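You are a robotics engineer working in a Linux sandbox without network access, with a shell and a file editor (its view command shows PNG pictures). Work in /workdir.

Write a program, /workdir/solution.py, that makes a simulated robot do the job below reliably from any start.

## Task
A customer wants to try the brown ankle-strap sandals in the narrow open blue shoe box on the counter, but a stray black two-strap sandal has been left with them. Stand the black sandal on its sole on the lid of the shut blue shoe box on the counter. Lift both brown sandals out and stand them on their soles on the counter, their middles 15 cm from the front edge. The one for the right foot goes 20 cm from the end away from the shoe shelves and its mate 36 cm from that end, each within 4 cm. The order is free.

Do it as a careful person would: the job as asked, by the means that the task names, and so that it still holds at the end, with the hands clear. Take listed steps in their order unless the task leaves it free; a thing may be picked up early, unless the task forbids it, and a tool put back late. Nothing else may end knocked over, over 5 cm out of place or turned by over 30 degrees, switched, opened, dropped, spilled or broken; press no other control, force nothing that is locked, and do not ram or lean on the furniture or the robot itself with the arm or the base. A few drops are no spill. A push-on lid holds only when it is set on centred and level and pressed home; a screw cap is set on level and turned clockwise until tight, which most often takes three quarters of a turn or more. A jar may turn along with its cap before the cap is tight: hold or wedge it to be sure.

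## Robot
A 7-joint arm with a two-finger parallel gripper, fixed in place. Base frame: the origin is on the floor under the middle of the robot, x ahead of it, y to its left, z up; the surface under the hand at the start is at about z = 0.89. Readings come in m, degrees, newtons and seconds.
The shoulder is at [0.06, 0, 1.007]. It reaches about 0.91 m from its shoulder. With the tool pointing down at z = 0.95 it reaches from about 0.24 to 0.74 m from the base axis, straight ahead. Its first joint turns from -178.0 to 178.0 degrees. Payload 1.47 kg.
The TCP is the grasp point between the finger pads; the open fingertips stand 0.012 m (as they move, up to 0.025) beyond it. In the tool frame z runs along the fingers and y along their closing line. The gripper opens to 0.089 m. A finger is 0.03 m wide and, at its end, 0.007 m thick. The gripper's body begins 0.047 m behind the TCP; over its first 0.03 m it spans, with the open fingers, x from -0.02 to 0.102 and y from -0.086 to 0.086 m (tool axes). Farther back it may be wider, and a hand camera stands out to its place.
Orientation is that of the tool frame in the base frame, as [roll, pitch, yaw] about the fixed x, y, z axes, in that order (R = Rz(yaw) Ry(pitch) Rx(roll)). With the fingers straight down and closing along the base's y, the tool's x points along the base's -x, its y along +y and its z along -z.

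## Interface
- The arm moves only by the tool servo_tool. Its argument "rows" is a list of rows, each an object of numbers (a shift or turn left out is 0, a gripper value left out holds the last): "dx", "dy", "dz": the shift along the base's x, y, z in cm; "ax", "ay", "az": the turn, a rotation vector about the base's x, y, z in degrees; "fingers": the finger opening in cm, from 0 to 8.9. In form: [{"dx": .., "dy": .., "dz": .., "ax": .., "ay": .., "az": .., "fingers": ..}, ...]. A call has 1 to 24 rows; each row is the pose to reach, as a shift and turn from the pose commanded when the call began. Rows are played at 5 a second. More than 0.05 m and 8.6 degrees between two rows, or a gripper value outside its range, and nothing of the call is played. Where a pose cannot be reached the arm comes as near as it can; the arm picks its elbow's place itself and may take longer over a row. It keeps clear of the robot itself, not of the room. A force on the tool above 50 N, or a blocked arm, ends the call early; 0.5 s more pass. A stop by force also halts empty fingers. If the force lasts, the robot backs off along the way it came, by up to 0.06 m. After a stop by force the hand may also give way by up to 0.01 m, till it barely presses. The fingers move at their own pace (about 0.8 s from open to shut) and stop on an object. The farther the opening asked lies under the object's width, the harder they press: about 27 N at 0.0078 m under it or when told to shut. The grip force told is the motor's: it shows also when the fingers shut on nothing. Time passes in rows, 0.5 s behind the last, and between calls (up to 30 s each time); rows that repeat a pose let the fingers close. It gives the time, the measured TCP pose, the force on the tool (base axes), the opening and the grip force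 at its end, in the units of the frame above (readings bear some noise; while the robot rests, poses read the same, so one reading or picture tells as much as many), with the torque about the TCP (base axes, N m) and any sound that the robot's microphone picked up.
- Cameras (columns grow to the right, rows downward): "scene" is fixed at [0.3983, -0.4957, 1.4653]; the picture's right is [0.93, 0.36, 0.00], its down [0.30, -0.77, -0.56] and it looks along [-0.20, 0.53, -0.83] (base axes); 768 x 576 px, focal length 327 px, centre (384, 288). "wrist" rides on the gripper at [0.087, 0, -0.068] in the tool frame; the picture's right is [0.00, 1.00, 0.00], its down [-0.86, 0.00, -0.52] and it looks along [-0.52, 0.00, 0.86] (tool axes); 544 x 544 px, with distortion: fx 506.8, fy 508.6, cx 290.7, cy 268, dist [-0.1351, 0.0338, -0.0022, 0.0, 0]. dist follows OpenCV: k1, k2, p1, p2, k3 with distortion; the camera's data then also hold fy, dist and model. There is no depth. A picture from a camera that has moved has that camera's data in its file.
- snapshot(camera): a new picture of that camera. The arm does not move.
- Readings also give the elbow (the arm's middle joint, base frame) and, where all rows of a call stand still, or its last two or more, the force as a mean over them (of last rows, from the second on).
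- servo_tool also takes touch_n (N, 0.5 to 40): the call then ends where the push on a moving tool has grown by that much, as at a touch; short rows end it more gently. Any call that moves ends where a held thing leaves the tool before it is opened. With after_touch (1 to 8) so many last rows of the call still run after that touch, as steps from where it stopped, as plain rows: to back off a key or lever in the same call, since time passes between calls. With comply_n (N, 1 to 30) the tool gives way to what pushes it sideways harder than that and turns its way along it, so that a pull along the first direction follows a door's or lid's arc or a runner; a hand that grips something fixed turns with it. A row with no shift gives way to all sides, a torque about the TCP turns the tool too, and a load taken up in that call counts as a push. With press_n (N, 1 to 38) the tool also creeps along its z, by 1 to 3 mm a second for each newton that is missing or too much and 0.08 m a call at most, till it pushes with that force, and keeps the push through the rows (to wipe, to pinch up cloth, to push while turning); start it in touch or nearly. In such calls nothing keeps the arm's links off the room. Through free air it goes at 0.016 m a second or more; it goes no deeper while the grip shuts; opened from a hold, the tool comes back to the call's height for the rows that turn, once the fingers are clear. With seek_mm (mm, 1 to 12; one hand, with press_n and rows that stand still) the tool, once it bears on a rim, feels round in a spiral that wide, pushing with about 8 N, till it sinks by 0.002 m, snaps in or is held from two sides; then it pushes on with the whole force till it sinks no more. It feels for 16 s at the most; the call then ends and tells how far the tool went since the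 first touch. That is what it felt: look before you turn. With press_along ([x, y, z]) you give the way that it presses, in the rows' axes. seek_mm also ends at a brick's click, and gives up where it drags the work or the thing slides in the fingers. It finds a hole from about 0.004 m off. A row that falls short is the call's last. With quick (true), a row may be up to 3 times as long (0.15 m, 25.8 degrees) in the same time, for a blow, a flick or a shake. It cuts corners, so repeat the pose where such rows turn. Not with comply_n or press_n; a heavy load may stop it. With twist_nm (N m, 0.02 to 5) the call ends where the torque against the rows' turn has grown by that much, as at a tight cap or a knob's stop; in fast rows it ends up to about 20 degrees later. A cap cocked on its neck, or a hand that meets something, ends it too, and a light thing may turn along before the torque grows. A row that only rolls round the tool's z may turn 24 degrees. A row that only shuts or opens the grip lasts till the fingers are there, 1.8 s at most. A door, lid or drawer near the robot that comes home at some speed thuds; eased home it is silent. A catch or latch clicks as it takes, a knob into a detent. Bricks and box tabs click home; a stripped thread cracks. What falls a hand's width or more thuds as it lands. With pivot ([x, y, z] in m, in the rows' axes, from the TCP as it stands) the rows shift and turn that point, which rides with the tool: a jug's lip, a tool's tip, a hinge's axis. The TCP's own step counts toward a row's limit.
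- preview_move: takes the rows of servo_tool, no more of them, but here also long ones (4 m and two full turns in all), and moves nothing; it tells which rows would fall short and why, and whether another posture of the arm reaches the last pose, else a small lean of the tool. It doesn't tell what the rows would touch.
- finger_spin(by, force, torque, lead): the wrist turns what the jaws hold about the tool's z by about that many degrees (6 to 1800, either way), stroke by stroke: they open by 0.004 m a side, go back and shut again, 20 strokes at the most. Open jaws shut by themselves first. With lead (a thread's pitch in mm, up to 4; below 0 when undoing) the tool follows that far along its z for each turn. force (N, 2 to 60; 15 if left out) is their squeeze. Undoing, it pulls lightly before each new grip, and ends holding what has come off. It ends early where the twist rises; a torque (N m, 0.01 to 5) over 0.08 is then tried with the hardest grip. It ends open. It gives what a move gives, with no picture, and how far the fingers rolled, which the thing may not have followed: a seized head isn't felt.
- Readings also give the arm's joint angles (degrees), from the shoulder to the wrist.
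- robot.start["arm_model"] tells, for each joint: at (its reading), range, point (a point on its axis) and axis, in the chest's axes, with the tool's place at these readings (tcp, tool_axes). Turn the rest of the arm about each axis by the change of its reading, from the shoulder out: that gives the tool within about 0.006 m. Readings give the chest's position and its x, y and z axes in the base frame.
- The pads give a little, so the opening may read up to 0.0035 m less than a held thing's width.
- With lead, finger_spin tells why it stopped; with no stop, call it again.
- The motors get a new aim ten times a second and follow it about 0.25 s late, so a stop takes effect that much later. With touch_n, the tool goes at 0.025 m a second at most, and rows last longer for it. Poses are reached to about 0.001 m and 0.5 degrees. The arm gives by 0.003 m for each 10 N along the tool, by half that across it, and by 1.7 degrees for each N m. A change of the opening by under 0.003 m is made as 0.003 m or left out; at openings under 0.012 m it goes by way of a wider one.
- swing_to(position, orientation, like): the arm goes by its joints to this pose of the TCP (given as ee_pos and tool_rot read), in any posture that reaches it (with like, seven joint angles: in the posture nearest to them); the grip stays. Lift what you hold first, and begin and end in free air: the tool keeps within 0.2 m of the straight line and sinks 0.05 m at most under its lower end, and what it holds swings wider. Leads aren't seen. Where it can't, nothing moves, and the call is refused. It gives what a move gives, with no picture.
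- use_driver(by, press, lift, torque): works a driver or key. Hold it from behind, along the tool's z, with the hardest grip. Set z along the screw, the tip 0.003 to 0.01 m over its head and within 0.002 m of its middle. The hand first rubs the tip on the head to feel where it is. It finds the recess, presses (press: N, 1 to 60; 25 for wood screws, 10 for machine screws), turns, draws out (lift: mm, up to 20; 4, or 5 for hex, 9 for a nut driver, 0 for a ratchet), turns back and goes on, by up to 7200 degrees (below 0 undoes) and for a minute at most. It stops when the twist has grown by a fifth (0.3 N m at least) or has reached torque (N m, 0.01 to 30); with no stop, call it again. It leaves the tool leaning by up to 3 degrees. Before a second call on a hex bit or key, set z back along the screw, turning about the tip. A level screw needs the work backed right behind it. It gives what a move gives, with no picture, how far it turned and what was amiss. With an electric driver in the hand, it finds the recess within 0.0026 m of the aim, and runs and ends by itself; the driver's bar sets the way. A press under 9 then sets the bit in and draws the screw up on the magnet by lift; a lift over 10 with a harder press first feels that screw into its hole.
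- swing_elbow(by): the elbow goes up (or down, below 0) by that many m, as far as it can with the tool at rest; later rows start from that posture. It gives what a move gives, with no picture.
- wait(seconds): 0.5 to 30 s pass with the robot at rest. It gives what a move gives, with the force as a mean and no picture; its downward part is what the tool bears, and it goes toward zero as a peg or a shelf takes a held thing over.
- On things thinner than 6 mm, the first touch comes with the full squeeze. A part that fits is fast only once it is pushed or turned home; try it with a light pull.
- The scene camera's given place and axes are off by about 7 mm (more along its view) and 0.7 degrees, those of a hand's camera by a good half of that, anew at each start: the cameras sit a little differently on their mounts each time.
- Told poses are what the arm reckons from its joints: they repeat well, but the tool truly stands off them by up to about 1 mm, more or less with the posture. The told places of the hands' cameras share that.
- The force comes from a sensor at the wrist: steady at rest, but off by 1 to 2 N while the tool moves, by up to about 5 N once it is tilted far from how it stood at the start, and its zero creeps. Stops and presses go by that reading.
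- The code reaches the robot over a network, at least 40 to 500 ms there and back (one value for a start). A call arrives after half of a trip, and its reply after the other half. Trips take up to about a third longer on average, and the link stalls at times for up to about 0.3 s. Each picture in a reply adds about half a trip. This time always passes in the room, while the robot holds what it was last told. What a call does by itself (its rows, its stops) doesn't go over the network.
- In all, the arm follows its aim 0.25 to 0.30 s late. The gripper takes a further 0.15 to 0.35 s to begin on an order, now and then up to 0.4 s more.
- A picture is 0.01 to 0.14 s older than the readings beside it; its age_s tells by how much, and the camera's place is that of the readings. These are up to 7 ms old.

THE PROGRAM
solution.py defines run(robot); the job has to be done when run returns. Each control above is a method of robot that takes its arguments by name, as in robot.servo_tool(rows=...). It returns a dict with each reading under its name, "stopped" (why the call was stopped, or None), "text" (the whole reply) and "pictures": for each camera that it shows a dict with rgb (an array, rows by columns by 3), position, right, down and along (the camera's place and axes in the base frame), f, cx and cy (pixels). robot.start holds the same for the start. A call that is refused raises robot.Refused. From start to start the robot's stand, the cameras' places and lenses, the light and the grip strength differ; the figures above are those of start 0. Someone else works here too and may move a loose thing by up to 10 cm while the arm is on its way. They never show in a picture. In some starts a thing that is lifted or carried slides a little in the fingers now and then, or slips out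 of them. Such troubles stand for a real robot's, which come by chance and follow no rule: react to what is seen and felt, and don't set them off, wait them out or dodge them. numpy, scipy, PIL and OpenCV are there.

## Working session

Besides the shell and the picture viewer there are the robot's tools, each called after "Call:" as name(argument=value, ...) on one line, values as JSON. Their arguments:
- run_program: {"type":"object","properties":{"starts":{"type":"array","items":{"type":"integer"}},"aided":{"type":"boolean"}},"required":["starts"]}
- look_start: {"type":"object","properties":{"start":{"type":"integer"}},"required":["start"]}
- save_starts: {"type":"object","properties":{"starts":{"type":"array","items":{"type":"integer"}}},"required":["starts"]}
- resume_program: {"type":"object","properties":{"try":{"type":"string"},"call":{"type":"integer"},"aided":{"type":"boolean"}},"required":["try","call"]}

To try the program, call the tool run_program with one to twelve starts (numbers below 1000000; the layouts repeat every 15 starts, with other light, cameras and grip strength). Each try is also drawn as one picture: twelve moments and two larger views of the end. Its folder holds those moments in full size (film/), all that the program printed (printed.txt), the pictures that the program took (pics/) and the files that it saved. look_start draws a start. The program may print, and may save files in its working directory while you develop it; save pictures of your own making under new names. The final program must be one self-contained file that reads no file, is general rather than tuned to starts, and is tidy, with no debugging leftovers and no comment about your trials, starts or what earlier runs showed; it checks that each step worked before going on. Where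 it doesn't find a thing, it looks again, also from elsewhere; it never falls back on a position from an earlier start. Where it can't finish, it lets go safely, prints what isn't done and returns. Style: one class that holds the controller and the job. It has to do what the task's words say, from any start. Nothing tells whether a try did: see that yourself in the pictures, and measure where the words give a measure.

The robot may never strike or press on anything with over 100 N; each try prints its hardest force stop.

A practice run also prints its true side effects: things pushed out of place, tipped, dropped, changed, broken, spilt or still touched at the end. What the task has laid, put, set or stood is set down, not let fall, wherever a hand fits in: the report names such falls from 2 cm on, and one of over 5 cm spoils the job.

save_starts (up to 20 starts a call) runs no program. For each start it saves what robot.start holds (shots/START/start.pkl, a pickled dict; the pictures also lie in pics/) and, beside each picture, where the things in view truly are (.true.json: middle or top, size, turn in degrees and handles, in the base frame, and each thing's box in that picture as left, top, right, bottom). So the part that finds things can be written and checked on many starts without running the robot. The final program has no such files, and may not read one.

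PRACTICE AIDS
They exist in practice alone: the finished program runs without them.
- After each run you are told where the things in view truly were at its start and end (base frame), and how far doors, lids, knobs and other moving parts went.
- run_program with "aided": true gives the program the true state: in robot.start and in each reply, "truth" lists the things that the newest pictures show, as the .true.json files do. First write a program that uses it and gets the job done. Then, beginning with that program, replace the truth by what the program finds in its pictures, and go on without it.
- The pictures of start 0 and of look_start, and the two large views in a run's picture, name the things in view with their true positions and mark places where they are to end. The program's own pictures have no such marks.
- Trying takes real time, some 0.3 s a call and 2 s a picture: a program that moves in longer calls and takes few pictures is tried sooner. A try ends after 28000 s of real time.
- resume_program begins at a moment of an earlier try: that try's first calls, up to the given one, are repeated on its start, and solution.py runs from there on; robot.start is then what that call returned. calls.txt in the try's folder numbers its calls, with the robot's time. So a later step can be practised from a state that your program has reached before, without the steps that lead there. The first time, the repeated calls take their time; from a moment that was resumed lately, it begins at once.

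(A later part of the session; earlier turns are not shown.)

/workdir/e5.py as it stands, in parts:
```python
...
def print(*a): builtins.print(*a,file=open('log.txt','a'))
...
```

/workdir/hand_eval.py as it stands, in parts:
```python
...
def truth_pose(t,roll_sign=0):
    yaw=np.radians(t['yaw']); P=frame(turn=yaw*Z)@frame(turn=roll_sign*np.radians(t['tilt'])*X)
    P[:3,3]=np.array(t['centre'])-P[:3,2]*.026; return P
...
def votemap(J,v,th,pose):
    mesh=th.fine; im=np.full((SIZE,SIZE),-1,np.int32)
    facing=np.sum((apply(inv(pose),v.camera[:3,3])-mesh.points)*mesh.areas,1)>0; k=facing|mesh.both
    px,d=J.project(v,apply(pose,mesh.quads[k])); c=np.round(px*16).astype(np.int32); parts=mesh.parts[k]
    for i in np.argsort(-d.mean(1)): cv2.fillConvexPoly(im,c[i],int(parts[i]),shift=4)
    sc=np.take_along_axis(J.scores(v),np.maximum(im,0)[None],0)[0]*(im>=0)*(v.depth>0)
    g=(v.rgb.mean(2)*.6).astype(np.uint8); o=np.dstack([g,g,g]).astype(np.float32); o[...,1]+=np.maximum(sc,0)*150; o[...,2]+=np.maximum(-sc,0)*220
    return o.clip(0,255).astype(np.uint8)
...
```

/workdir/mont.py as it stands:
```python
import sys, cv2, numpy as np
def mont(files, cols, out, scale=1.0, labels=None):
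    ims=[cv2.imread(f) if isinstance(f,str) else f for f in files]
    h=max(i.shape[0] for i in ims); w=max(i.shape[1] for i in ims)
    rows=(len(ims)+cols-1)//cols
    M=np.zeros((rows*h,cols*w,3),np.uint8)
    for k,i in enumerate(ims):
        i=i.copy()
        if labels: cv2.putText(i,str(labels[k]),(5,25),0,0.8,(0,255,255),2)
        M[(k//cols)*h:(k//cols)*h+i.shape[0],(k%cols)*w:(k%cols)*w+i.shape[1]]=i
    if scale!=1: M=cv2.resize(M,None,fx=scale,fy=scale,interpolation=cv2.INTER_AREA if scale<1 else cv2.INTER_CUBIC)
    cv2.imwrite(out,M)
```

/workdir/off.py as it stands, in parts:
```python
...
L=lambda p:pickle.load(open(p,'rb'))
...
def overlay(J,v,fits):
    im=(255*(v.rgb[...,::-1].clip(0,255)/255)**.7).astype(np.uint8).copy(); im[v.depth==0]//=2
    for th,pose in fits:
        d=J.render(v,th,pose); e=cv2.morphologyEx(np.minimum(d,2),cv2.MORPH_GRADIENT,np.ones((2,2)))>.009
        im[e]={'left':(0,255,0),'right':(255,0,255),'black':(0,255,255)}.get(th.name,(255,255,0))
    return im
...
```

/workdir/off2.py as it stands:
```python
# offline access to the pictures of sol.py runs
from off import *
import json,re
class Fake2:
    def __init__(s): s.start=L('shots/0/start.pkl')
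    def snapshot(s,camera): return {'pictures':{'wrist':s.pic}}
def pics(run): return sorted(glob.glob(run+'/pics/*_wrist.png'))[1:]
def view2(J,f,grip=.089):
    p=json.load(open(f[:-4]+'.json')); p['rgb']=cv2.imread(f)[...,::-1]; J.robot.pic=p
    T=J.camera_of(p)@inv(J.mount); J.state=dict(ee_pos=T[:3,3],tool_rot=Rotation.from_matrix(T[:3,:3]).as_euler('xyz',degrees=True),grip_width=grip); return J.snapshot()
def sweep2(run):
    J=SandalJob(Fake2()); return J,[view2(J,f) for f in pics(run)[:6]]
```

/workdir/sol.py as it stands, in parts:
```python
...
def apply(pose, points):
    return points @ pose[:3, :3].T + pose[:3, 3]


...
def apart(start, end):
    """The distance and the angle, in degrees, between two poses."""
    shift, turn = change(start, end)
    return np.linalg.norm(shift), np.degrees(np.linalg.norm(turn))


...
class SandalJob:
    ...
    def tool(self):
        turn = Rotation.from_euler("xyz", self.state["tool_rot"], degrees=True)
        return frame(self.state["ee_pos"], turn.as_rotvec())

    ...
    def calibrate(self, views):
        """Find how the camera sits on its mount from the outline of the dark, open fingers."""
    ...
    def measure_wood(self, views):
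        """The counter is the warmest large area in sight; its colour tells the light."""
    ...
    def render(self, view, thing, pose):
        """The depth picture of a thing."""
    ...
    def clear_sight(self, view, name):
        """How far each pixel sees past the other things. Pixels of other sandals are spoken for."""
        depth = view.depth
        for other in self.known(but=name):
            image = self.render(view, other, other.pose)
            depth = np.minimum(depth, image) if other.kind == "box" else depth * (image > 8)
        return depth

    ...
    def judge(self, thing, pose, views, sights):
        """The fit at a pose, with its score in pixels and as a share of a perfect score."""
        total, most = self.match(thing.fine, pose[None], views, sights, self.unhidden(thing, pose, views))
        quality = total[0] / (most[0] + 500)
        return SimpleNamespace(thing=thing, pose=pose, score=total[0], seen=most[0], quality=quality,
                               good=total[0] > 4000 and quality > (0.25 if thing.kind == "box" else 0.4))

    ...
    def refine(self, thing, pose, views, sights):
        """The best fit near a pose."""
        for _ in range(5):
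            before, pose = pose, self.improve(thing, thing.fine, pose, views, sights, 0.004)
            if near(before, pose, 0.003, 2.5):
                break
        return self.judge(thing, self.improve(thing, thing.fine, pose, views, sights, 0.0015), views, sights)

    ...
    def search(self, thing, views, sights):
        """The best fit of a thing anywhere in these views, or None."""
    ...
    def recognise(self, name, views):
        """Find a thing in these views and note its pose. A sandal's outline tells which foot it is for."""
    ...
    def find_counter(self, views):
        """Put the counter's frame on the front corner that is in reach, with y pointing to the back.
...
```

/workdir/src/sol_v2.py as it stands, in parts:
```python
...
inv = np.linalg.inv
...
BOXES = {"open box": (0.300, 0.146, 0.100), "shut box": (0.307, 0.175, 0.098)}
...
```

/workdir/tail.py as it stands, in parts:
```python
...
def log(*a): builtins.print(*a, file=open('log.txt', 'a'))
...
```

```bash
cd /workdir && export OMP_NUM_THREADS=1 OPENBLAS_NUM_THREADS=1 && cat off.py | head -30 && cat > t.py <<'E'
from off2 import *
run='runs/012_start30'
P=pics(run)
J,V=sweep2(run)
J.calibrate(V); J.measure_wood(V); print(J.find_counter(V), J.wood, J.mount_error[:3,3]*1e3)
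for n in ('shut box','open box'): print(J.recognise(n,V))
def vs(a,b): return [view2(J,f) for f in P[a:b]]
def draw(v,th,pose):
    im=(255*(v.rgb[...,::-1].clip(0,255)/255)**.7).astype(np.uint8).copy()
    d=J.render(v,th,pose); e=cv2.morphologyEx(np.minimum(d,2),cv2.MORPH_GRADIENT,np.ones((2,2)))>.012; im[e]=(0,255,255); return im
ims=[]
def there(i):
    s=J.things['black']; v=view2(J,P[i]); S=[J.clear_sight(v,'black')]
    o,n=J.judge(s,s.pose,[v],S),J.refine(s,s.pose,[v],S); print(P[i][-14:],'there',o.quality,n.quality,o.score/n.score,apart(o.pose,n.pose)); ims.append(draw(v,s,s.pose))
for a,idx in ((6,[12]),(13,[19,20]),(21,[27,28])):
    W=vs(a,a+3); J.recognise('open box',W); J.recognise('black',W); s=J.things['black']; print(apply(s.pose,Z*.026), s.side, np.degrees(np.arccos(s.pose[2,2])))
    for i in idx: there(i)
cv2.imwrite('v/a.jpg',np.hstack([cv2.resize(i,(400,400)) for i in ims]))
E
python3 t.py
```

```text
import sys,time,glob,pickle
import numpy as np, cv2
import sol
from sol import *
from mont import mont
np.set_printoptions(precision=4, suppress=True, linewidth=160)
L=lambda p:pickle.load(open(p,'rb'))
RUNS=sorted(glob.glob('runs/006_*')+glob.glob('runs/007_*'),key=lambda s:int(s.split('start')[1]))
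U=unit([1,1,0]); V=unit([1,-1,0])
class Fake:
    def __init__(s,run): s.run=run; s.start=L(f"shots/{run.split('start')[1]}/start.pkl")
    def snapshot(s,camera): return {'pictures':{'wrist':s.pic}}
def view(J,n):
    p=L(f'{J.robot.run}/{n}.pkl'); J.robot.pic=p; J.state=dict(ee_pos=p['ee_pos'],tool_rot=p['tool_rot'],grip_width=p['grip']); v=J.snapshot(); v.truth=p['truth']; return v
def origin(run):
    t=[t for t in L(f'{run}/k0.pkl')['truth'] if 'harbour' in t['name']][0]; O=np.array(t['centre'])-.61*U-.19*V; O[2]=.89; return O
def setup(run):
    J=SandalJob(Fake(run)); S=[view(J,f's{i}') for i in range(4)]; J.calibrate(S); J.measure_wood(S); return J,S
def overlay(J,v,fits):
    im=(255*(v.rgb[...,::-1].clip(0,255)/255)**.7).astype(np.uint8).copy(); im[v.depth==0]//=2
    for th,pose in fits:
        d=J.render(v,th,pose); e=cv2.morphologyEx(np.minimum(d,2),cv2.MORPH_GRADIENT,np.ones((2,2)))>.009
        im[e]={'left':(0,255,0),'right':(255,0,255),'black':(0,255,255)}.get(th.name,(255,255,0))
    return im
def centre(th,pose):
    return apply(pose,Z*(.026 if th.kind!='box' else BOXES[th.name][2]/2))
def err(J,fit,truth):
    th=fit.thing; key={'open box':'harbour','shut box':'lid','black':'black two'}.get(th.name,'walnut ankle')
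    c=centre(th,fit.pose); T=[t for t in truth if key in t['name'] and 'centre' in t]
    if not T: return np.full(5,np.nan)
True [188.0661 142.5103  92.8248] [ 1.5471 -1.2736  3.1829]
True
True
[ 0.4733 -0.247   1.0179] 1 2.7978511897462015
/032_wrist.png there 0.6050965423058601 0.6388207752281079 0.9026486527884978 (np.float64(0.004952050546337593), np.float64(3.2469347175791285))
[ 0.4745 -0.2478  1.02  ] 1 2.2091185875145825
/052_wrist.png there 0.46331575512447826 0.6809462820726168 0.6769590215060802 (np.float64(0.004827716356091893), np.float64(1.913453156109792))
/055_wrist.png there 0.38066445764045614 0.5824981301774625 0.6343441302330639 (np.float64(0.010506000581212935), np.float64(7.578906060630359))
[ 0.4746 -0.2473  1.0201] 1 2.7131046336048743
/076_wrist.png there 0.5866910722629824 0.698180645556117 0.8358706560159745 (np.float64(0.004452725700065177), np.float64(0.5054764417517675))
/079_wrist.png there 0.5260883567769317 0.7138280357613052 0.7421728734095167 (np.float64(0.006217503154745669), np.float64(4.0273900107926295))
```

View /workdir/v/a.jpg

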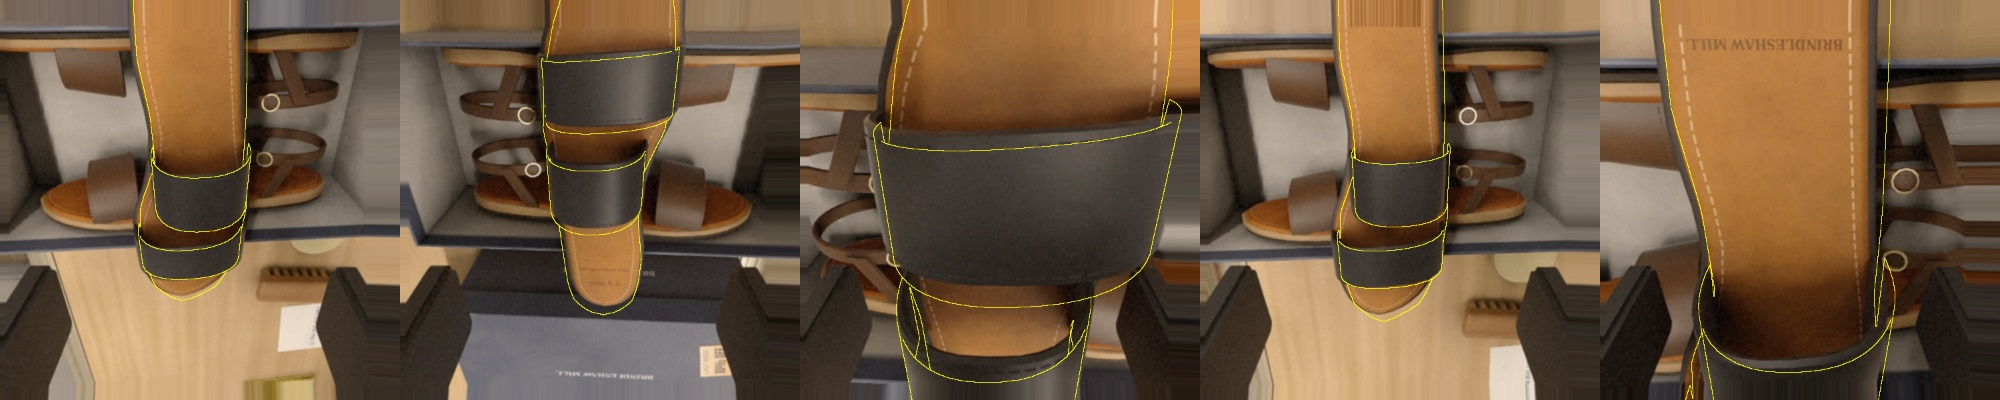

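```bash
cd /workdir && cat shape_fit2.py && cat hand_eval.py && ls runs/011_start24 runs/013_start30
```

```text
from hand_eval import *
import copy
cv2.setNumThreads(1)
kind=sys.argv[1]
SETS=[]
def tp(t,sg):
    return max((truth_pose(t,s) for s in (1,-1)),key=lambda P:sg*(P[:3,2]@U))
for r in RUNS[::2] if kind=='black' else RUNS[::3]:
    J,S=setup(r); del S
    def add(n,name,P,free):
        v=view(J,n) if isinstance(n,str) else n; J.scores(v); v.rgb=None
        SETS.append(SimpleNamespace(J=J,n=name,v=v,P0=P,pose=P,free=free,tag=n if isinstance(n,str) else v.tag))
    if kind=='black':
        for n in ('k0','k1','k2','k3','k4','k5'):
            v=view(J,n); v.tag=n; t=[t for t in v.truth if 'black two' in t['name']][0]
            if t['tilt']<=1: add(v,'black',truth_pose(t),.007)
    else:
        for n in ('A1','A2','B1','B2','e0','e1','e2'):
            v=view(J,n); v.tag=n; T=[t for t in v.truth if 'walnut ankle' in t['name']]
            if n[0]=='e':
                T.sort(key=lambda t:np.array(t['centre'])@U)
                if len(T)==2: add(v,'right',truth_pose(T[0]),.007); add(v,'left',truth_pose(T[1]),.007)
            else:
                t=min(T,key=lambda t:np.linalg.norm(v.tool[:3,3]-t['centre'])); add(v,'left' if n[0]=='A' else 'right',tp(t,1 if n[0]=='A' else -1),.02)
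print(len(SETS))
def rebuild(J,n):
    t=J.things[n]; return J.new_sandal(n,t.kind,t.side)
def repose():
    out={}
    for s in SETS:
        th=rebuild(s.J,s.n); vs,si=[s.v],[s.v.depth]; sh=s.J.unhidden(th,s.pose,vs); C=frame(.026*Z)
        sig=np.array([.0007]*3+[s.free]*3); most=s.J.match(th.fine,s.pose[None],vs,si,sh)[1][0]; s.w=1/np.sqrt(most)
        mv=lambda t:s.P0@C@frame(t[...,:3],t[...,3:])@inv(C)
        b=s.J.maximise(lambda t:s.J.match(th.fine,mv(t),vs,si,sh)[0]/most-.004*np.sum((t/sig)**2,1),sig,10,48); s.pose=mv(b)
        s.near=cv2.dilate(s.J.render(s.v,th,s.pose),np.ones((3,3)))
        out.setdefault(s.tag+s.n[0],[]).append(np.r_[b[:3]*1e3,np.degrees(b[3:]),s.J.judge(th,s.pose,vs,si).quality])
    for k,v in out.items(): print('   ',k,np.mean(v,0).round(2))
def total():
    tot=0; M={}
    for s in SETS:
        t=s.J.things[s.n]
        if s.n not in M: M[s.n]=s.J.mesh(s.J.sandal_patches(t.kind,.002),t.side)
        m=M[s.n]; px,d=s.J.project(s.v,apply(s.pose,m.points))
        tot+=s.w*s.J.match(m,s.pose[None],[s.v],[s.v.depth],[d<s.J.sample(s.near,px)+.005])[0][0]
    return tot
d=SANDALS[kind]; d['straps']=[list(x) for x in d['straps']]
if d['ring']: d['ring']=list(d['ring'])
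P=[(d,q,.001 if q!='border' else .0005) for q in ('length','border')]
for st in d['straps']: P+=[(st,i,.001 if i<6 else .015) for i in range(7)]
if d['ring']: P+=[(d['ring'],i,.001) for i in range(4)]
P+=[(OUTLINE,(j,i),.003) for j in range(2) for i in range(1,12)]+[(OUTLINE,(slice(None),i),.006) for i in (0,12)]
for it in range(6):
    repose()
    for o,k,h in P:
        x=copy.copy(o[k]); f=[]
        for e in (-1,0,1): o[k]=x+e*h; f.append(total())
        c=f[0]+f[2]-2*f[1]; e=np.clip((f[0]-f[2])/(2*c),-1,1) if c<0 else np.sign(f[2]-f[0])
        o[k]=x+e*h
    print(it,total(),{q:np.round(v,4).tolist() for q,v in d.items() if v is not None})
    print((OUTLINE*1000).round().astype(int).tolist(),flush=True)
repose()
from off import *
def truth_pose(t,roll_sign=0):
    yaw=np.radians(t['yaw']); P=frame(turn=yaw*Z)@frame(turn=roll_sign*np.radians(t['tilt'])*X)
    P[:3,3]=np.array(t['centre'])-P[:3,2]*.026; return P
def cases(r):
    J,S=setup(r); out=[]
    for n,name,sg in (('k2','black',0),('k3','black',0),('k4','black',0),('A0','left',1),('A1','left',1),('A2','left',1),('B0','right',-1),('B1','right',-1),('B2','right',-1)):
        v=view(J,n); key='black two' if name=='black' else 'walnut ankle'
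        T=[t for t in v.truth if key in t['name']]
        if not T: continue
        tcp=v.tool[:3,3]+ (v.tool[:3,2]*.1 if n[1]=='0' or n=='k2' else 0)
        if n in('A0','B0'): T=sorted(T,key=lambda t:sg*(np.array(t['centre'])@U))[:1]
        t=min(T,key=lambda t:np.linalg.norm(tcp-t['centre']))
        P=max((truth_pose(t,s) for s in (1,-1)),key=lambda P:sg*(P[:3,2]@U)) if sg else truth_pose(t)
        out.append((n,name,v,P,t))
    return J,out
def votemap(J,v,th,pose):
    mesh=th.fine; im=np.full((SIZE,SIZE),-1,np.int32)
    facing=np.sum((apply(inv(pose),v.camera[:3,3])-mesh.points)*mesh.areas,1)>0; k=facing|mesh.both
    px,d=J.project(v,apply(pose,mesh.quads[k])); c=np.round(px*16).astype(np.int32); parts=mesh.parts[k]
    for i in np.argsort(-d.mean(1)): cv2.fillConvexPoly(im,c[i],int(parts[i]),shift=4)
    sc=np.take_along_axis(J.scores(v),np.maximum(im,0)[None],0)[0]*(im>=0)*(v.depth>0)
    g=(v.rgb.mean(2)*.6).astype(np.uint8); o=np.dstack([g,g,g]).astype(np.float32); o[...,1]+=np.maximum(sc,0)*150; o[...,2]+=np.maximum(-sc,0)*220
    return o.clip(0,255).astype(np.uint8)
if __name__=='__main__':
    J,C=cases(RUNS[3]); ims=[]
    for n,name,v,P,t in C:
        if n in('k3','A1','A2'):
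            th=J.things[name]; J.held=th; J.state=dict(ee_pos=v.tool[:3,3],tool_rot=Rotation.from_matrix(v.tool[:3,:3]).as_euler('xyz',degrees=True))
            f=J.refine(th,P,[v],[v.depth]); print(n,t['tilt'],J.judge(th,P,[v],[v.depth]).quality,f.quality,err(J,f,v.truth))
            ims+=[overlay(J,v,[(th,P)]),votemap(J,v,th,P),votemap(J,v,th,f.pose)]
    mont(ims,3,'v/a.jpg')
runs/011_start24:
calls.txt
d01_recblack.jpg
d02_there.jpg
d03_there.jpg
d04_watch.jpg
d05_watch.jpg
d06_watch.jpg
d07_recblack.jpg
d08_recright.jpg
d09_recleft.jpg
d10_there.jpg
d11_there.jpg
d12_watch.jpg
d13_watch.jpg
d14_watch.jpg
d15_recright.jpg
d16_recleft.jpg
d17_there.jpg
d18_there.jpg
d19_watch.jpg
d20_recleft.jpg
d21_there.jpg
d22_there.jpg
d23_watch.jpg
d24_watch.jpg
d25_watch.jpg
d26_recleft.jpg
d27_recblack.jpg
d28_recright.jpg
film
film.png
log.txt
n13.pkl
n14.pkl
n15.pkl
n16.pkl
n17.pkl
n24.pkl
n25.pkl
n26.pkl
n27.pkl
n28.pkl
n35.pkl
n36.pkl
n37.pkl
n41.pkl
n42.pkl
n43.pkl
n44.pkl
n45.pkl
pics
printed.txt
solution.py

runs/013_start30:
calls.txt
d01_recblack.jpg
d02_there.jpg
d03_there.jpg
d04_watch.jpg
d05_watch.jpg
d06_watch.jpg
d07_recblack.jpg
d08_recright.jpg
d09_recleft.jpg
d10_there.jpg
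d11_there.jpg
d12_watch.jpg
d13_watch.jpg
d14_watch.jpg
d15_recright.jpg
d16_recleft.jpg
d17_there.jpg
d18_there.jpg
d19_watch.jpg
d20_watch.jpg
d21_watch.jpg
d22_recleft.jpg
d23_recblack.jpg
d24_recright.jpg
film
film.png
log.txt
n13.pkl
n14.pkl
n15.pkl
n16.pkl
n17.pkl
n24.pkl
n25.pkl
n26.pkl
n27.pkl
n28.pkl
n35.pkl
n36.pkl
n37.pkl
n38.pkl
n39.pkl
pics
printed.txt
solution.py
```

```bash
cd /workdir && export OMP_NUM_THREADS=1 OPENBLAS_NUM_THREADS=1 && cat > nv.py <<'E'
# close views saved by the dev logger
from hand_eval import *
from off2 import Fake2
def load(f):
    d=L(f); J=SandalJob(Fake2()); J.wood=d['wood']
    v=SimpleNamespace(camera=d['camera'],tool=d['tool'],scores=None,rgb=d['rgb'].astype(np.float32),depth=np.where(d['mask'],9,0).astype(np.float32),truth=d['truth'],held=d['held'],w=d['w'])
    J.state=dict(ee_pos=v.tool[:3,3],tool_rot=Rotation.from_matrix(v.tool[:3,:3]).as_euler('xyz',degrees=True),grip_width=d['w'])
    return J,v
if __name__=='__main__':
    ims=[]
    for f in ['runs/013_start30/n13.pkl','runs/013_start30/n14.pkl','runs/011_start25/n14.pkl','runs/011_start26/n14.pkl']:
        J,v=load(f); th=J.things['black']; t=[t for t in v.truth if 'black two' in t['name']][0]; P=truth_pose(t)
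        print(f,t['tilt'],J.judge(th,P,[v],[v.depth]).quality)
        ims+=[overlay(J,v,[(th,P)]),votemap(J,v,th,P)]
    mont(ims,4,'v/a.jpg')
E
python3 nv.py
```

```text
runs/013_start30/n13.pkl 0 0.6304094601843897
runs/013_start30/n14.pkl 0 0.6704839396350125
runs/011_start25/n14.pkl 0 0.6779129190780679
runs/011_start26/n14.pkl 0 0.7238685191710152
```

View /workdir/v/a.jpg

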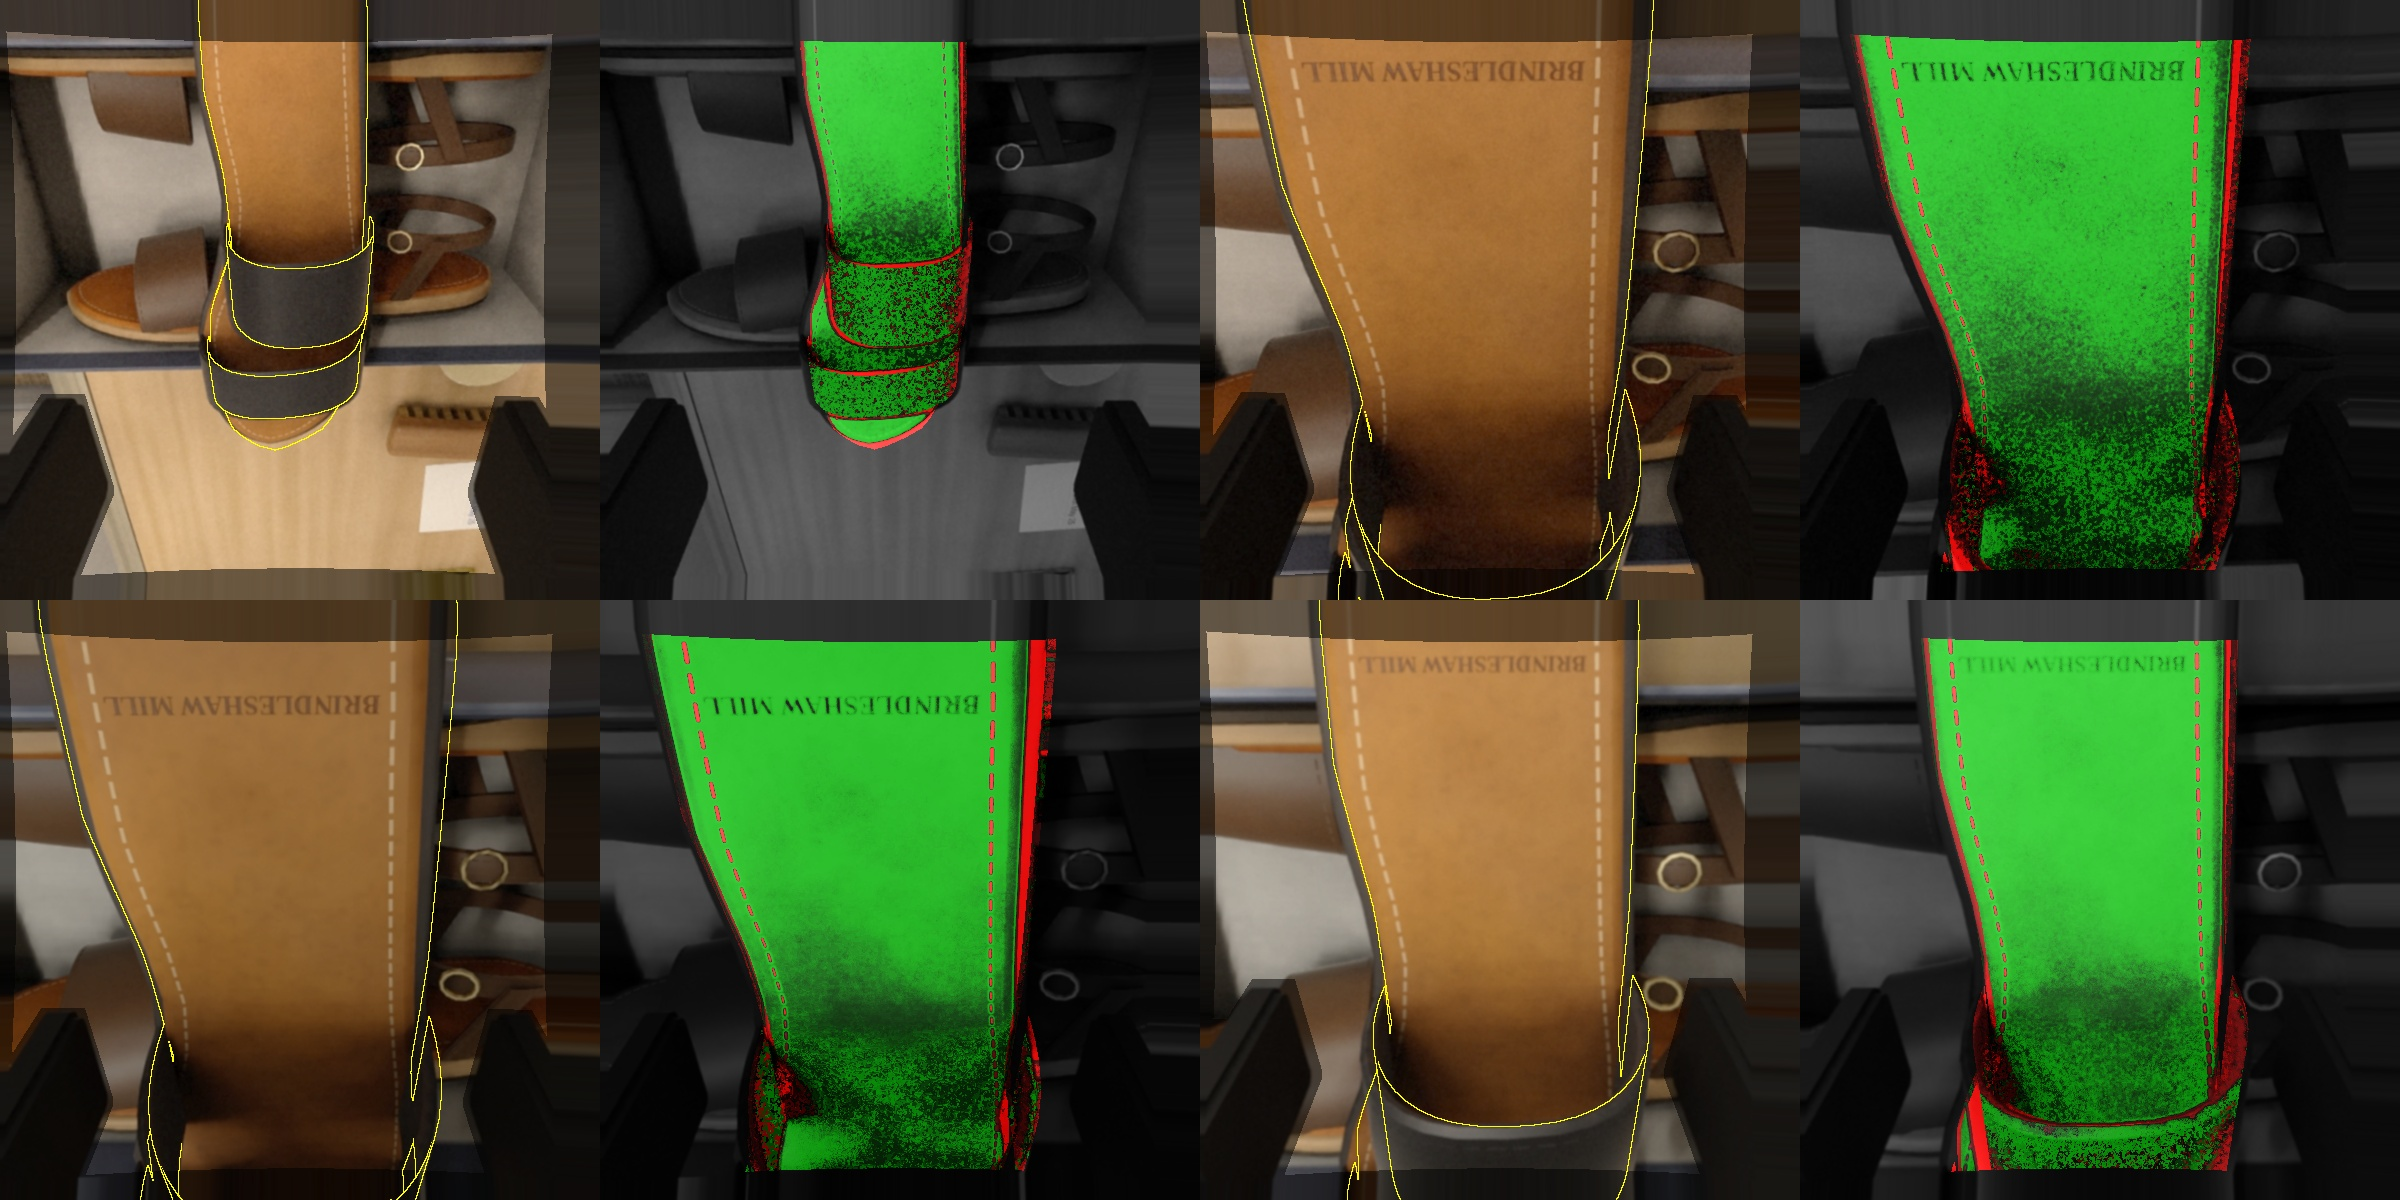

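```bash
cd /workdir && python3 - <<'E'
import glob,re,numpy as np
np.set_printoptions(precision=1,suppress=True,linewidth=200)
for f in sorted(glob.glob('runs/01[0-3]_*/log.txt')):
    T=open(f).read()
    m=re.search(r'mount \[(.*?)\]',T); out=[f[5:17], 'mount',np.array(m.group(1).split(),float)]
    for n in ('black','right','left'):
        m=re.search(r'rec %s True 3 .*?ERR \[(.*?)\]'%n,T)
        if m: out+=[n[0],np.array(m.group(1).split(),float)[[0,1,2,4]]]
    print(*out)
    print('      there',[ (a[0],b,c,d) for a,b,c,d in re.findall(r'there (\w+) q (\S+) \S+ ratio (\S+) \[ ?(\S+)',T)])
E
```

```text
010_start17/ mount [-0.4  0.4  2.4]
      there []
010_start18/ mount [-1.  -0.2  1.6] b [-1.5  0.5  1.1  1.7] r [-1.4 -0.7  0.7 -0.2] l [-1.7  0.1  1.4  0.5]
      there [('T', '0.71', '0.92', '2.5'), ('T', '0.70', '0.94', '4.'), ('T', '0.83', '0.95', '4.'), ('T', '0.76', '0.94', '2.8'), ('T', '0.86', '0.95', '3.'), ('T', '0.80', '0.95', '2.3')]
010_start19/ mount [-1.7  1.8 -0.6] b [-0.5  1.   1.8  0.9] r [ 2.4  2.8 -3.1  1.4] l [0.7 1.2 1.  0.2]
      there [('T', '0.58', '0.82', '4.6'), ('T', '0.65', '0.95', '2.8'), ('T', '0.70', '0.79', '5.4'), ('T', '0.71', '0.85', '3.8'), ('T', '0.80', '0.88', '5.7'), ('T', '0.73', '0.90', '4.3')]
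010_start20/ mount [-2.4 -5.3 -1.6] b [1.6 1.6 1.2 0.8] r [2.4 0.5 1.3 0.3] l [2.1 1.5 0.8 1.1]
      there [('T', '0.72', '0.87', '4.'), ('T', '0.69', '0.86', '1.8'), ('T', '0.70', '0.87', '4.'), ('T', '0.66', '0.81', '2.1'), ('T', '0.69', '0.88', '7.1'), ('T', '0.63', '0.78', '3.6'), ('T', '0.70', '0.81', '3.6'), ('T', '0.79', '0.94', '1.7'), ('T', '0.80', '0.89', '7.3'), ('T', '0.74', '0.93', '1.7')]
010_start21/ mount [-0.1 -2.1  4.2] b [ 0.3 -0.   1.4  0.5] r [ 1.6 -2.5  0.8  1.8] l [ 1.1 -1.   1.2  1.4]
      there [('T', '0.77', '0.94', '9.6'), ('T', '0.77', '0.90', '6.7'), ('T', '0.87', '0.97', '2.2'), ('T', '0.79', '0.90', '4.9'), ('T', '0.86', '0.96', '4.1'), ('T', '0.80', '0.94', '2.1')]
010_start22/ mount [-0.1 -2.5  2. ] b [ 0.5 -0.6  1.4  0.3] r [ 2.6 -1.   1.7  0.8] l [ 2.9 -0.5  0.6  0.6]
      there [('T', '0.75', '0.93', '8.1'), ('T', '0.66', '0.81', '3.'), ('T', '0.71', '0.79', '4.2'), ('T', '0.77', '0.86', '5.9'), ('T', '0.81', '0.90', '9.6'), ('T', '0.80', '0.94', '2.7')]
011_start17/ mount [-0.4  0.4  2.4] b [-1.8 -1.1  1.3  0.9] r [-1.3 -2.7  0.3  1. ] l [-1.1 -1.9  1.4  0.9]
      there [('T', '0.76', '0.93', '3.2'), ('T', '0.75', '0.90', '3.5'), ('T', '0.86', '0.93', '3.8'), ('T', '0.83', '0.93', '1.2'), ('T', '0.85', '0.95', '3.5'), ('T', '0.87', '0.96', '3.6')]
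011_start23/ mount [-0.2  1.9  6.4] b [ 5.9  0.4 27.2 17.7] r [-0.4 -0.5  1.3  1.1] l [ 0.3 -0.1  1.4  0.9]
      there [('T', '0.68', '0.83', '4.3'), ('T', '0.58', '0.77', '7.2'), ('T', '0.85', '0.96', '4.1'), ('T', '0.80', '0.94', '2.4'), ('T', '0.83', '0.92', '5.2'), ('T', '0.78', '0.92', '4.2')]
011_start24/ mount [ 0.  -3.9  3.3] b [-1.6  1.   1.1  0.8] r [-0.7 -0.5  0.9  0.5] l [-0.8  0.1  1.1  0.5]
      there [('T', '0.64', '0.92', '1.6'), ('T', '0.65', '0.86', '3.3'), ('T', '0.78', '0.88', '4.7'), ('T', '0.74', '0.89', '6.9'), ('T', '0.82', '0.92', '2.8'), ('T', '0.79', '0.94', '2.9'), ('T', '0.78', '0.91', '3.1'), ('T', '0.57', '0.77', '3.6')]
011_start25/ mount [ 2.7 -5.2  1.9] b [-0.1 -0.5  0.5  0.7] r [ 0.8 -0.9  0.1  0.5] l [ 1.4 -0.5  0.6  0.3]
      there [('T', '0.71', '0.91', '5.2'), ('T', '0.68', '0.89', '0.9'), ('T', '0.86', '0.96', '3.8'), ('T', '0.80', '0.95', '4.5'), ('T', '0.84', '0.94', '4.4'), ('T', '0.76', '0.95', '2.1')]
011_start26/ mount [1.5 2.  0.7] b [ 0.8 -1.1  1.4  0.2] r [ 1.6 -1.5  1.1  0.3] l [ 1.1 -1.5  1.   1. ]
      there [('T', '0.79', '0.93', '6.2'), ('T', '0.69', '0.88', '4.2'), ('T', '0.88', '0.98', '1.9'), ('T', '0.84', '0.96', '3.9'), ('T', '0.86', '0.95', '1.9'), ('T', '0.84', '0.94', '0.4')]
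011_start27/ mount [ 0.5 -0.9 -0.4] b [ 1.  -2.2  1.6  1.6] r [ 2.5 -2.9  0.9  0.7] l [ 2.8 -1.3  1.4  0.2]
      there [('T', '0.74', '0.94', '5.7'), ('T', '0.69', '0.88', '3.8'), ('T', '0.86', '0.97', '0.9'), ('T', '0.77', '0.89', '6.6'), ('T', '0.86', '0.96', '3.6'), ('T', '0.69', '0.87', '4.5'), ('T', '0.84', '0.94', '2.5'), ('T', '0.81', '0.95', '1.6')]
013_start30/ mount [ 2.1 -2.1  3.3] b [0.3 0.5 2.3 1.7] r [1.  0.6 2.4 0.4] l [1.4 0.9 1.9 0.3]
      there [('T', '0.54', '0.79', '4.9'), ('T', '0.58', '0.83', '2.2'), ('T', '0.66', '0.74', '6.2'), ('T', '0.68', '0.78', '5.4'), ('T', '0.72', '0.83', '5.6'), ('T', '0.70', '0.87', '3.5')]
```

```bash
cd /workdir && cut -c1-190 runs/011_start23/log.txt | head -22; echo; cut -c1-190 runs/011_start24/log.txt | sed -n '33,52p'; echo;  cut -c1-190 runs/011_start27/log.txt | sed -n '20,42p'
```

```text
counter True 6 [  16.5 -576.3] -45.0 wood [192.3 143.9  92.1] mount [-0.2  1.9  6.4]
  rec shut box True 6 q0.80 s68 [843.8 198.3  50. ] y-45 t0 ERR [-2.4  7.2 -0.  -0.2  0. ] 0.5s
  rec open box True 6 q0.53 s10 [830.4 194.3  50. ] y-45 t0 1.0s
LOCATE black t 13.3
  no view (array([ 0.7, -0.1,  0.9]), array([-0.4, -0.4, -1. ]), 0.36)
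  rec open box True 3 q0.98 s38 [834.3 190.6  50. ] y-44 t0 ERR [228.5  -0.4  -0.    0.7   0. ] 3.7s
  rec shut box True 3 q0.91 s398 [846.5 190.8  50. ] y-45 t0 ERR [ 0.3 -0.3 -0.   0.2  0. ] 2.1s
  rec black True 3 q0.76 s13 [611.8 191.4 153.2] y-133 t18 ERR [ 5.9  0.4 27.2  1.8 17.7] 2.5s
  no view (array([ 0.6, -0.3,  1. ]), array([-0.4,  0.3, -1. ]), 0.36)
  no view (array([ 0.6, -0.3,  1. ]), array([-0.1,  0.2, -1. ]), 0.36)
  rec black True 3 q0.78 s45 [604.7 190.1 128.5] y-135 t4 ERR [-1.2 -0.9  2.5 -0.3  3.8] 3.8s
LOCATE shut box t 32.9
  no view (array([ 0.8, -0.1,  0.9]), array([-0.4, -0.4, -1. ]), 0.36)
  rec open box True 3 q0.81 s45 [833. 191.  50.] y135 t0 ERR [227.1  -0.1  -0.    0.2   0. ] 1.2s
  rec shut box True 3 q0.90 s399 [846.8 190.5  50. ] y-45 t0 ERR [ 0.5 -0.5 -0.   0.2  0. ] 0.5s
  plan 40 cost 0.02 w60 z [-1.7  0.  -9.8] x [-9.8  0.   1.7] rest [846.8 190.5 128.6] y135 t0  h [121, 145, 144] 0.4s
  there True q 0.68 0.79 ratio 0.83 [4.3 1.3]
  there True q 0.58 0.70 ratio 0.77 [7.2 1.9]
  fingers 0 0.064 18.7 [-0.9, 0.5, 3.3]
  watch w64.0 q 0.45 0.76 SLID [5.9 3.5] old  [-2.3 -1.8  3.7 -0.4  3.5] new [605.2 190.9 123.9] y-135 t6 ERR [-1.4 -0.8 -2.1 -0.4  5.8]
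  plan 1 cost 0.02 w60 z [-2.3 -0.1 -9.7] x [-9.7  0.1  2.3] rest [846.8 190.5 124.2] y135 t0  h [122, 153, 149] 0.1s
  watch w63.6 q 0.58 0.69 SLID [1.7 2.6] old  [ 0.7 -2.  -0.5 -0.5 -5.7] new [846.8 191.  145.8] y136 t2 ERR [-0.1 -2.2 -2.2 -0.3 -3.6]

  watch w31.6 q 0.76 0.85 SLID [5.4 4.7] old  [ 3.4 -1.6 -0.2  0.5  4. ] new [194.9 152.7  61.4] y135 t5 ERR [ 1.3  0.6  2.4 -0.2 -0.5]
  stop stopped in row 10: the force on the tool changed by as much as was asked; the commanded po short [17.9  0.4] F [0.5, 0.4, 0.1] []
  watch w31.6 q 0.81 0.83  [4.4 5.9] old  [1.9 1.2 1.3 0.3 5.1] new [192.5 152.6  27.9] y134 t1 ERR [ 0.3  0.4  1.9 -0.3  1. ]
  fingers 0.065 0.0653 0.0 [0.4, -0.1, -0.5]
LOCATE right t 101.7
  rec right True 3 q0.82 s59 [190.1 152.7  27.2] y134 t0 ERR [-1.4  1.3  1.2 -0.2  0.4] 1.4s
LOCATE left t 111.5
  rec open box True 3 q0.79 s102 [608.9 190.9  50. ] y135 t0 ERR [-1.1  1.3  0.  -0.3  0. ] 1.9s
  rec left True 3 q0.70 s16 [567.2 190.6  41.9] y135 t89 ERR [-1.2  0.3  0.9 -0.4  1.4] 1.7s
  plan 6 cost 0.12 w33 z [ 0.9 -9.5 -3.1] x [ 0.3 -3.1  9.5] rest [368.9 150.   38.5] y135 t20  h [209, 189, 114] 0.1s
  there True q 0.82 0.86 ratio 0.92 [2.8 2.5]
  there True q 0.79 0.81 ratio 0.94 [2.9 4.4]
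  fingers 0 0.0323 27.2 [0.1, 0.4, -0.4]
  watch w32.3 q 0.59 0.80 SLID [13.2  7.7] old  [ 0.1  5.4 15.7  3.5  5.4] new [571.5 187.9 156.8] y137 t82 ERR [ 4.5  1.8  6.8  5.8 -1.5]
  plan 1 cost 0.12 w33 z [ 0.5 -9.1 -4.1] x [-0.3 -4.2  9.1] rest [366.7 150.   35.7] y135 t15  h [222, 209, 113, 104] 0.1s
  stop stopped in row 12: the held thing left the tool; the commanded pose is now the measured on short [104.4  27.8] F [0.0, 0.0, -0.6] []
  LOST 0.0
LOCATE left t 140.2
  rec left True 3 q0.79 s46 [434.1  97.8  27. ] y161 t1 ERR [-1.3  0.8  1.   0.7  1.1] 1.7s
  plan 56 cost 0.00 w33 z [  0.   0. -10.] x [-0.9 10.   0. ] rest [360. 150.  26.] y135 t0  h [149] 1.5s

  no view (array([ 0.7, -0.1,  1. ]), array([-0.4, -0.4, -1. ]), 0.36)
  rec shut box True 3 q0.85 s167 [846.5 195.   50. ] y135 t0 ERR [ 1.4 -1.8 -0.   0.1  0. ] 0.7s
  rec black True 3 q0.71 s46 [850.9 195.2 125.9] y136 t1 ERR [ 2.9 -1.6  1.9 -0.5  1.1] 1.3s
LOCATE right t 63.7
  rec open box True 3 q0.63 s131 [607.4 193.9  50. ] y-45 t0 ERR [ 2.6 -0.8  0.   0.1  0. ] 1.6s
  rec right True 3 q0.72 s25 [648.9 192.9  41.9] y136 t89 ERR [ 2.5 -2.9  0.9  0.5  0.7] 4.4s
  plan 8 cost 0.12 w33 z [ 0.9  9.5 -3.1] x [0.3 3.1 9.5] rest [195.5 150.   32.7] y136 t10  h [210, 215, 132, 95, 73] 0.1s
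  there True q 0.86 0.86 ratio 0.97 [0.9 2. ]
  there True q 0.77 0.84 ratio 0.89 [6.6 2.4]
  fingers 0 0.0329 27.9 [-0.5, -0.4, 0.3]
  watch w31.5 q 0.77 0.82  [5.5 5.6] old  [ 4.1 -0.5  2.3  1.5  4.7] new [646.2 196.7 168.9] y134 t83 ERR [ 0.5  3.1  4.9 -0.1 -0.9]
  plan 1 cost 0.12 w33 z [ 0.9  9.5 -3.1] x [0.3 3.1 9.5] rest [195.5 150.   32.7] y136 t10  h [210, 210, 135, 104, 80] 0.0s
  stop stopped in row 15: the held thing left the tool; the commanded pose is now the measured on short [0.7 0.2] F [-1.4, -0.6, 1.3] []
  LOST 0.0
LOCATE right t 94.1
  rec right True 3 q0.81 s46 [229.9 151.   27.1] y138 t1 ERR [ 3.1 -0.1  1.1 -0.2  0.8] 1.3s
  plan 56 cost 0.00 w33 z [  0.   0. -10.] x [ 0.9 10.   0. ] rest [200. 150.  26.] y136 t0  h [63] 1.4s
  there True q 0.86 0.87 ratio 0.96 [3.6 2.5]
  there True q 0.69 0.74 ratio 0.87 [4.5 5.5]
  fingers 0 0.0315 27.5 [0.2, -0.5, 0.5]
  watch w31.5 q 0.57 0.67 SLID [5.3 7.4] old  [ 2.5 -0.6  0.7 -0.5  0.9] new [231.6 151.9  48. ] y137 t8 ERR [ 3.4  0.8 -2.  -1.   8.2]
  plan 1 cost 0.00 w33 z [ 0.2  1.3 -9.9] x [0.8 9.9 1.3] rest [200. 150.  26.] y136 t0  h [73] 0.0s
  watch w31.5 q 0.65 0.72 SLID [2.5 2.3] old  [  3.1   0.4  -4.2  -0.2 -11.8] new [200.5 150.9  74.1] y136 t2 ERR [ 4.1  0.7 -1.9 -0.1 -9.5]
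```

View /workdir/runs/011_start23/d01_recblack.jpg

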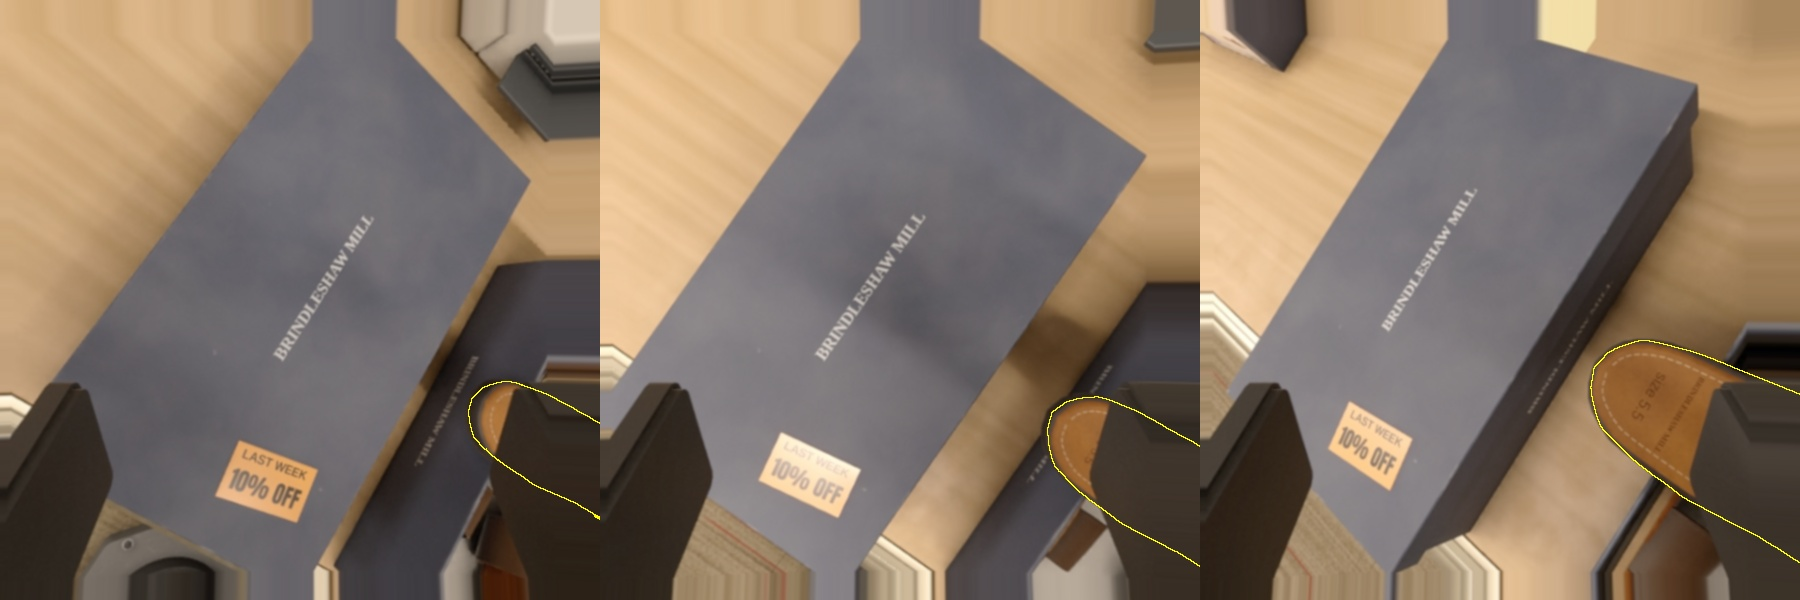

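```bash
cd /workdir && export OMP_NUM_THREADS=1 OPENBLAS_NUM_THREADS=1
cat > bench_box.py <<'E'
from off2 import *
cv2.setNumThreads(1)
runs=sorted(glob.glob('runs/01[0-2]_*')); part=int(sys.argv[1]); N=int(sys.argv[2])
for run in runs[part::2]:
    J,Vs=sweep2(run); J.calibrate(Vs); J.measure_wood(Vs)
    if not J.find_counter(Vs): print(run,'no counter'); continue
    out=[]; t=time.time()
    S=J.search
    def search(*a):
        J.last=S(*a); return J.last
    J.search=search
    for k in range(N):
        J.random=np.random.default_rng(k)
        for n in BOXES: J.things[n].pose=None
        r=''
        for n,u in (('shut box',.85),('open box',.61)):
            ok=J.recognise(n,Vs); l=apply(inv(J.counter),J.last.pose[:3,3]); e=np.hypot(l[0]*J.inward-u,l[1]-.19)
            r+=('.' if ok and e<.02 else 'X' if ok else 'n')
        out.append(r+'%.2f/%.0f'%(J.last.quality,J.last.score/1e3))
    print(run[5:],*out,'%.1fs'%((time.time()-t)/N),flush=True)
E
(python3 bench_box.py 0 6 > v/b0.txt & python3 bench_box.py 1 6 > v/b1.txt; wait); cat v/b0.txt v/b1.txt
```

```text
010_start17 ..0.43/19 ..0.43/19 ..0.43/19 ..0.43/19 ..0.43/19 ..0.43/19 1.6s
010_start19 ..0.42/20 ..0.42/20 ..0.42/20 ..0.42/20 ..0.42/20 ..0.42/20 1.6s
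010_start21 ..0.42/21 ..0.42/21 .X0.71/9 ..0.42/21 ..0.42/21 ..0.42/21 1.6s
011_start17 ..0.43/19 ..0.43/19 ..0.43/19 ..0.43/19 ..0.43/19 ..0.43/19 1.7s
011_start24 ..0.41/20 ..0.41/20 ..0.41/20 ..0.41/20 ..0.41/20 ..0.41/20 1.7s
011_start26 ..0.43/18 ..0.43/18 ..0.43/18 ..0.43/18 ..0.43/18 ..0.43/18 1.6s
012_start28 .X0.58/11 ..0.40/17 ..0.40/18 .X0.57/11 ..0.40/18 ..0.40/18 1.6s
012_start30 ..0.40/19 ..0.40/19 ..0.40/19 ..0.40/19 ..0.40/19 ..0.40/19 1.7s
012_start32 ..0.44/19 ..0.44/19 ..0.44/19 ..0.44/19 ..0.44/19 ..0.44/19 1.6s
010_start18 ..0.43/21 ..0.43/21 ..0.43/21 .X0.73/9 ..0.43/21 ..0.43/21 1.6s
010_start20 ..0.44/18 ..0.44/18 ..0.44/18 .X0.60/11 ..0.44/19 ..0.44/18 1.6s
010_start22 ..0.42/20 ..0.42/20 ..0.42/20 ..0.42/20 ..0.42/20 ..0.42/20 1.7s
011_start23 .X0.53/11 ..0.41/18 ..0.42/18 ..0.42/18 ..0.41/18 ..0.41/18 1.7s
011_start25 ..0.42/20 ..0.42/20 ..0.42/20 ..0.42/20 ..0.42/20 ..0.42/20 1.7s
011_start27 ..0.41/20 ..0.41/20 ..0.41/20 ..0.41/20 ..0.41/20 ..0.41/20 1.6s
012_start29 ..0.44/19 ..0.44/19 ..0.44/19 ..0.44/19 ..0.44/19 ..0.44/19 1.6s
012_start31 ..0.42/20 ..0.42/20 ..0.42/20 ..0.42/20 ..0.42/20 ..0.42/20 1.9s
012_start33 ..0.40/19 .X0.72/8 ..0.40/19 ..0.40/19 ..0.40/19 ..0.40/19 1.8s
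```

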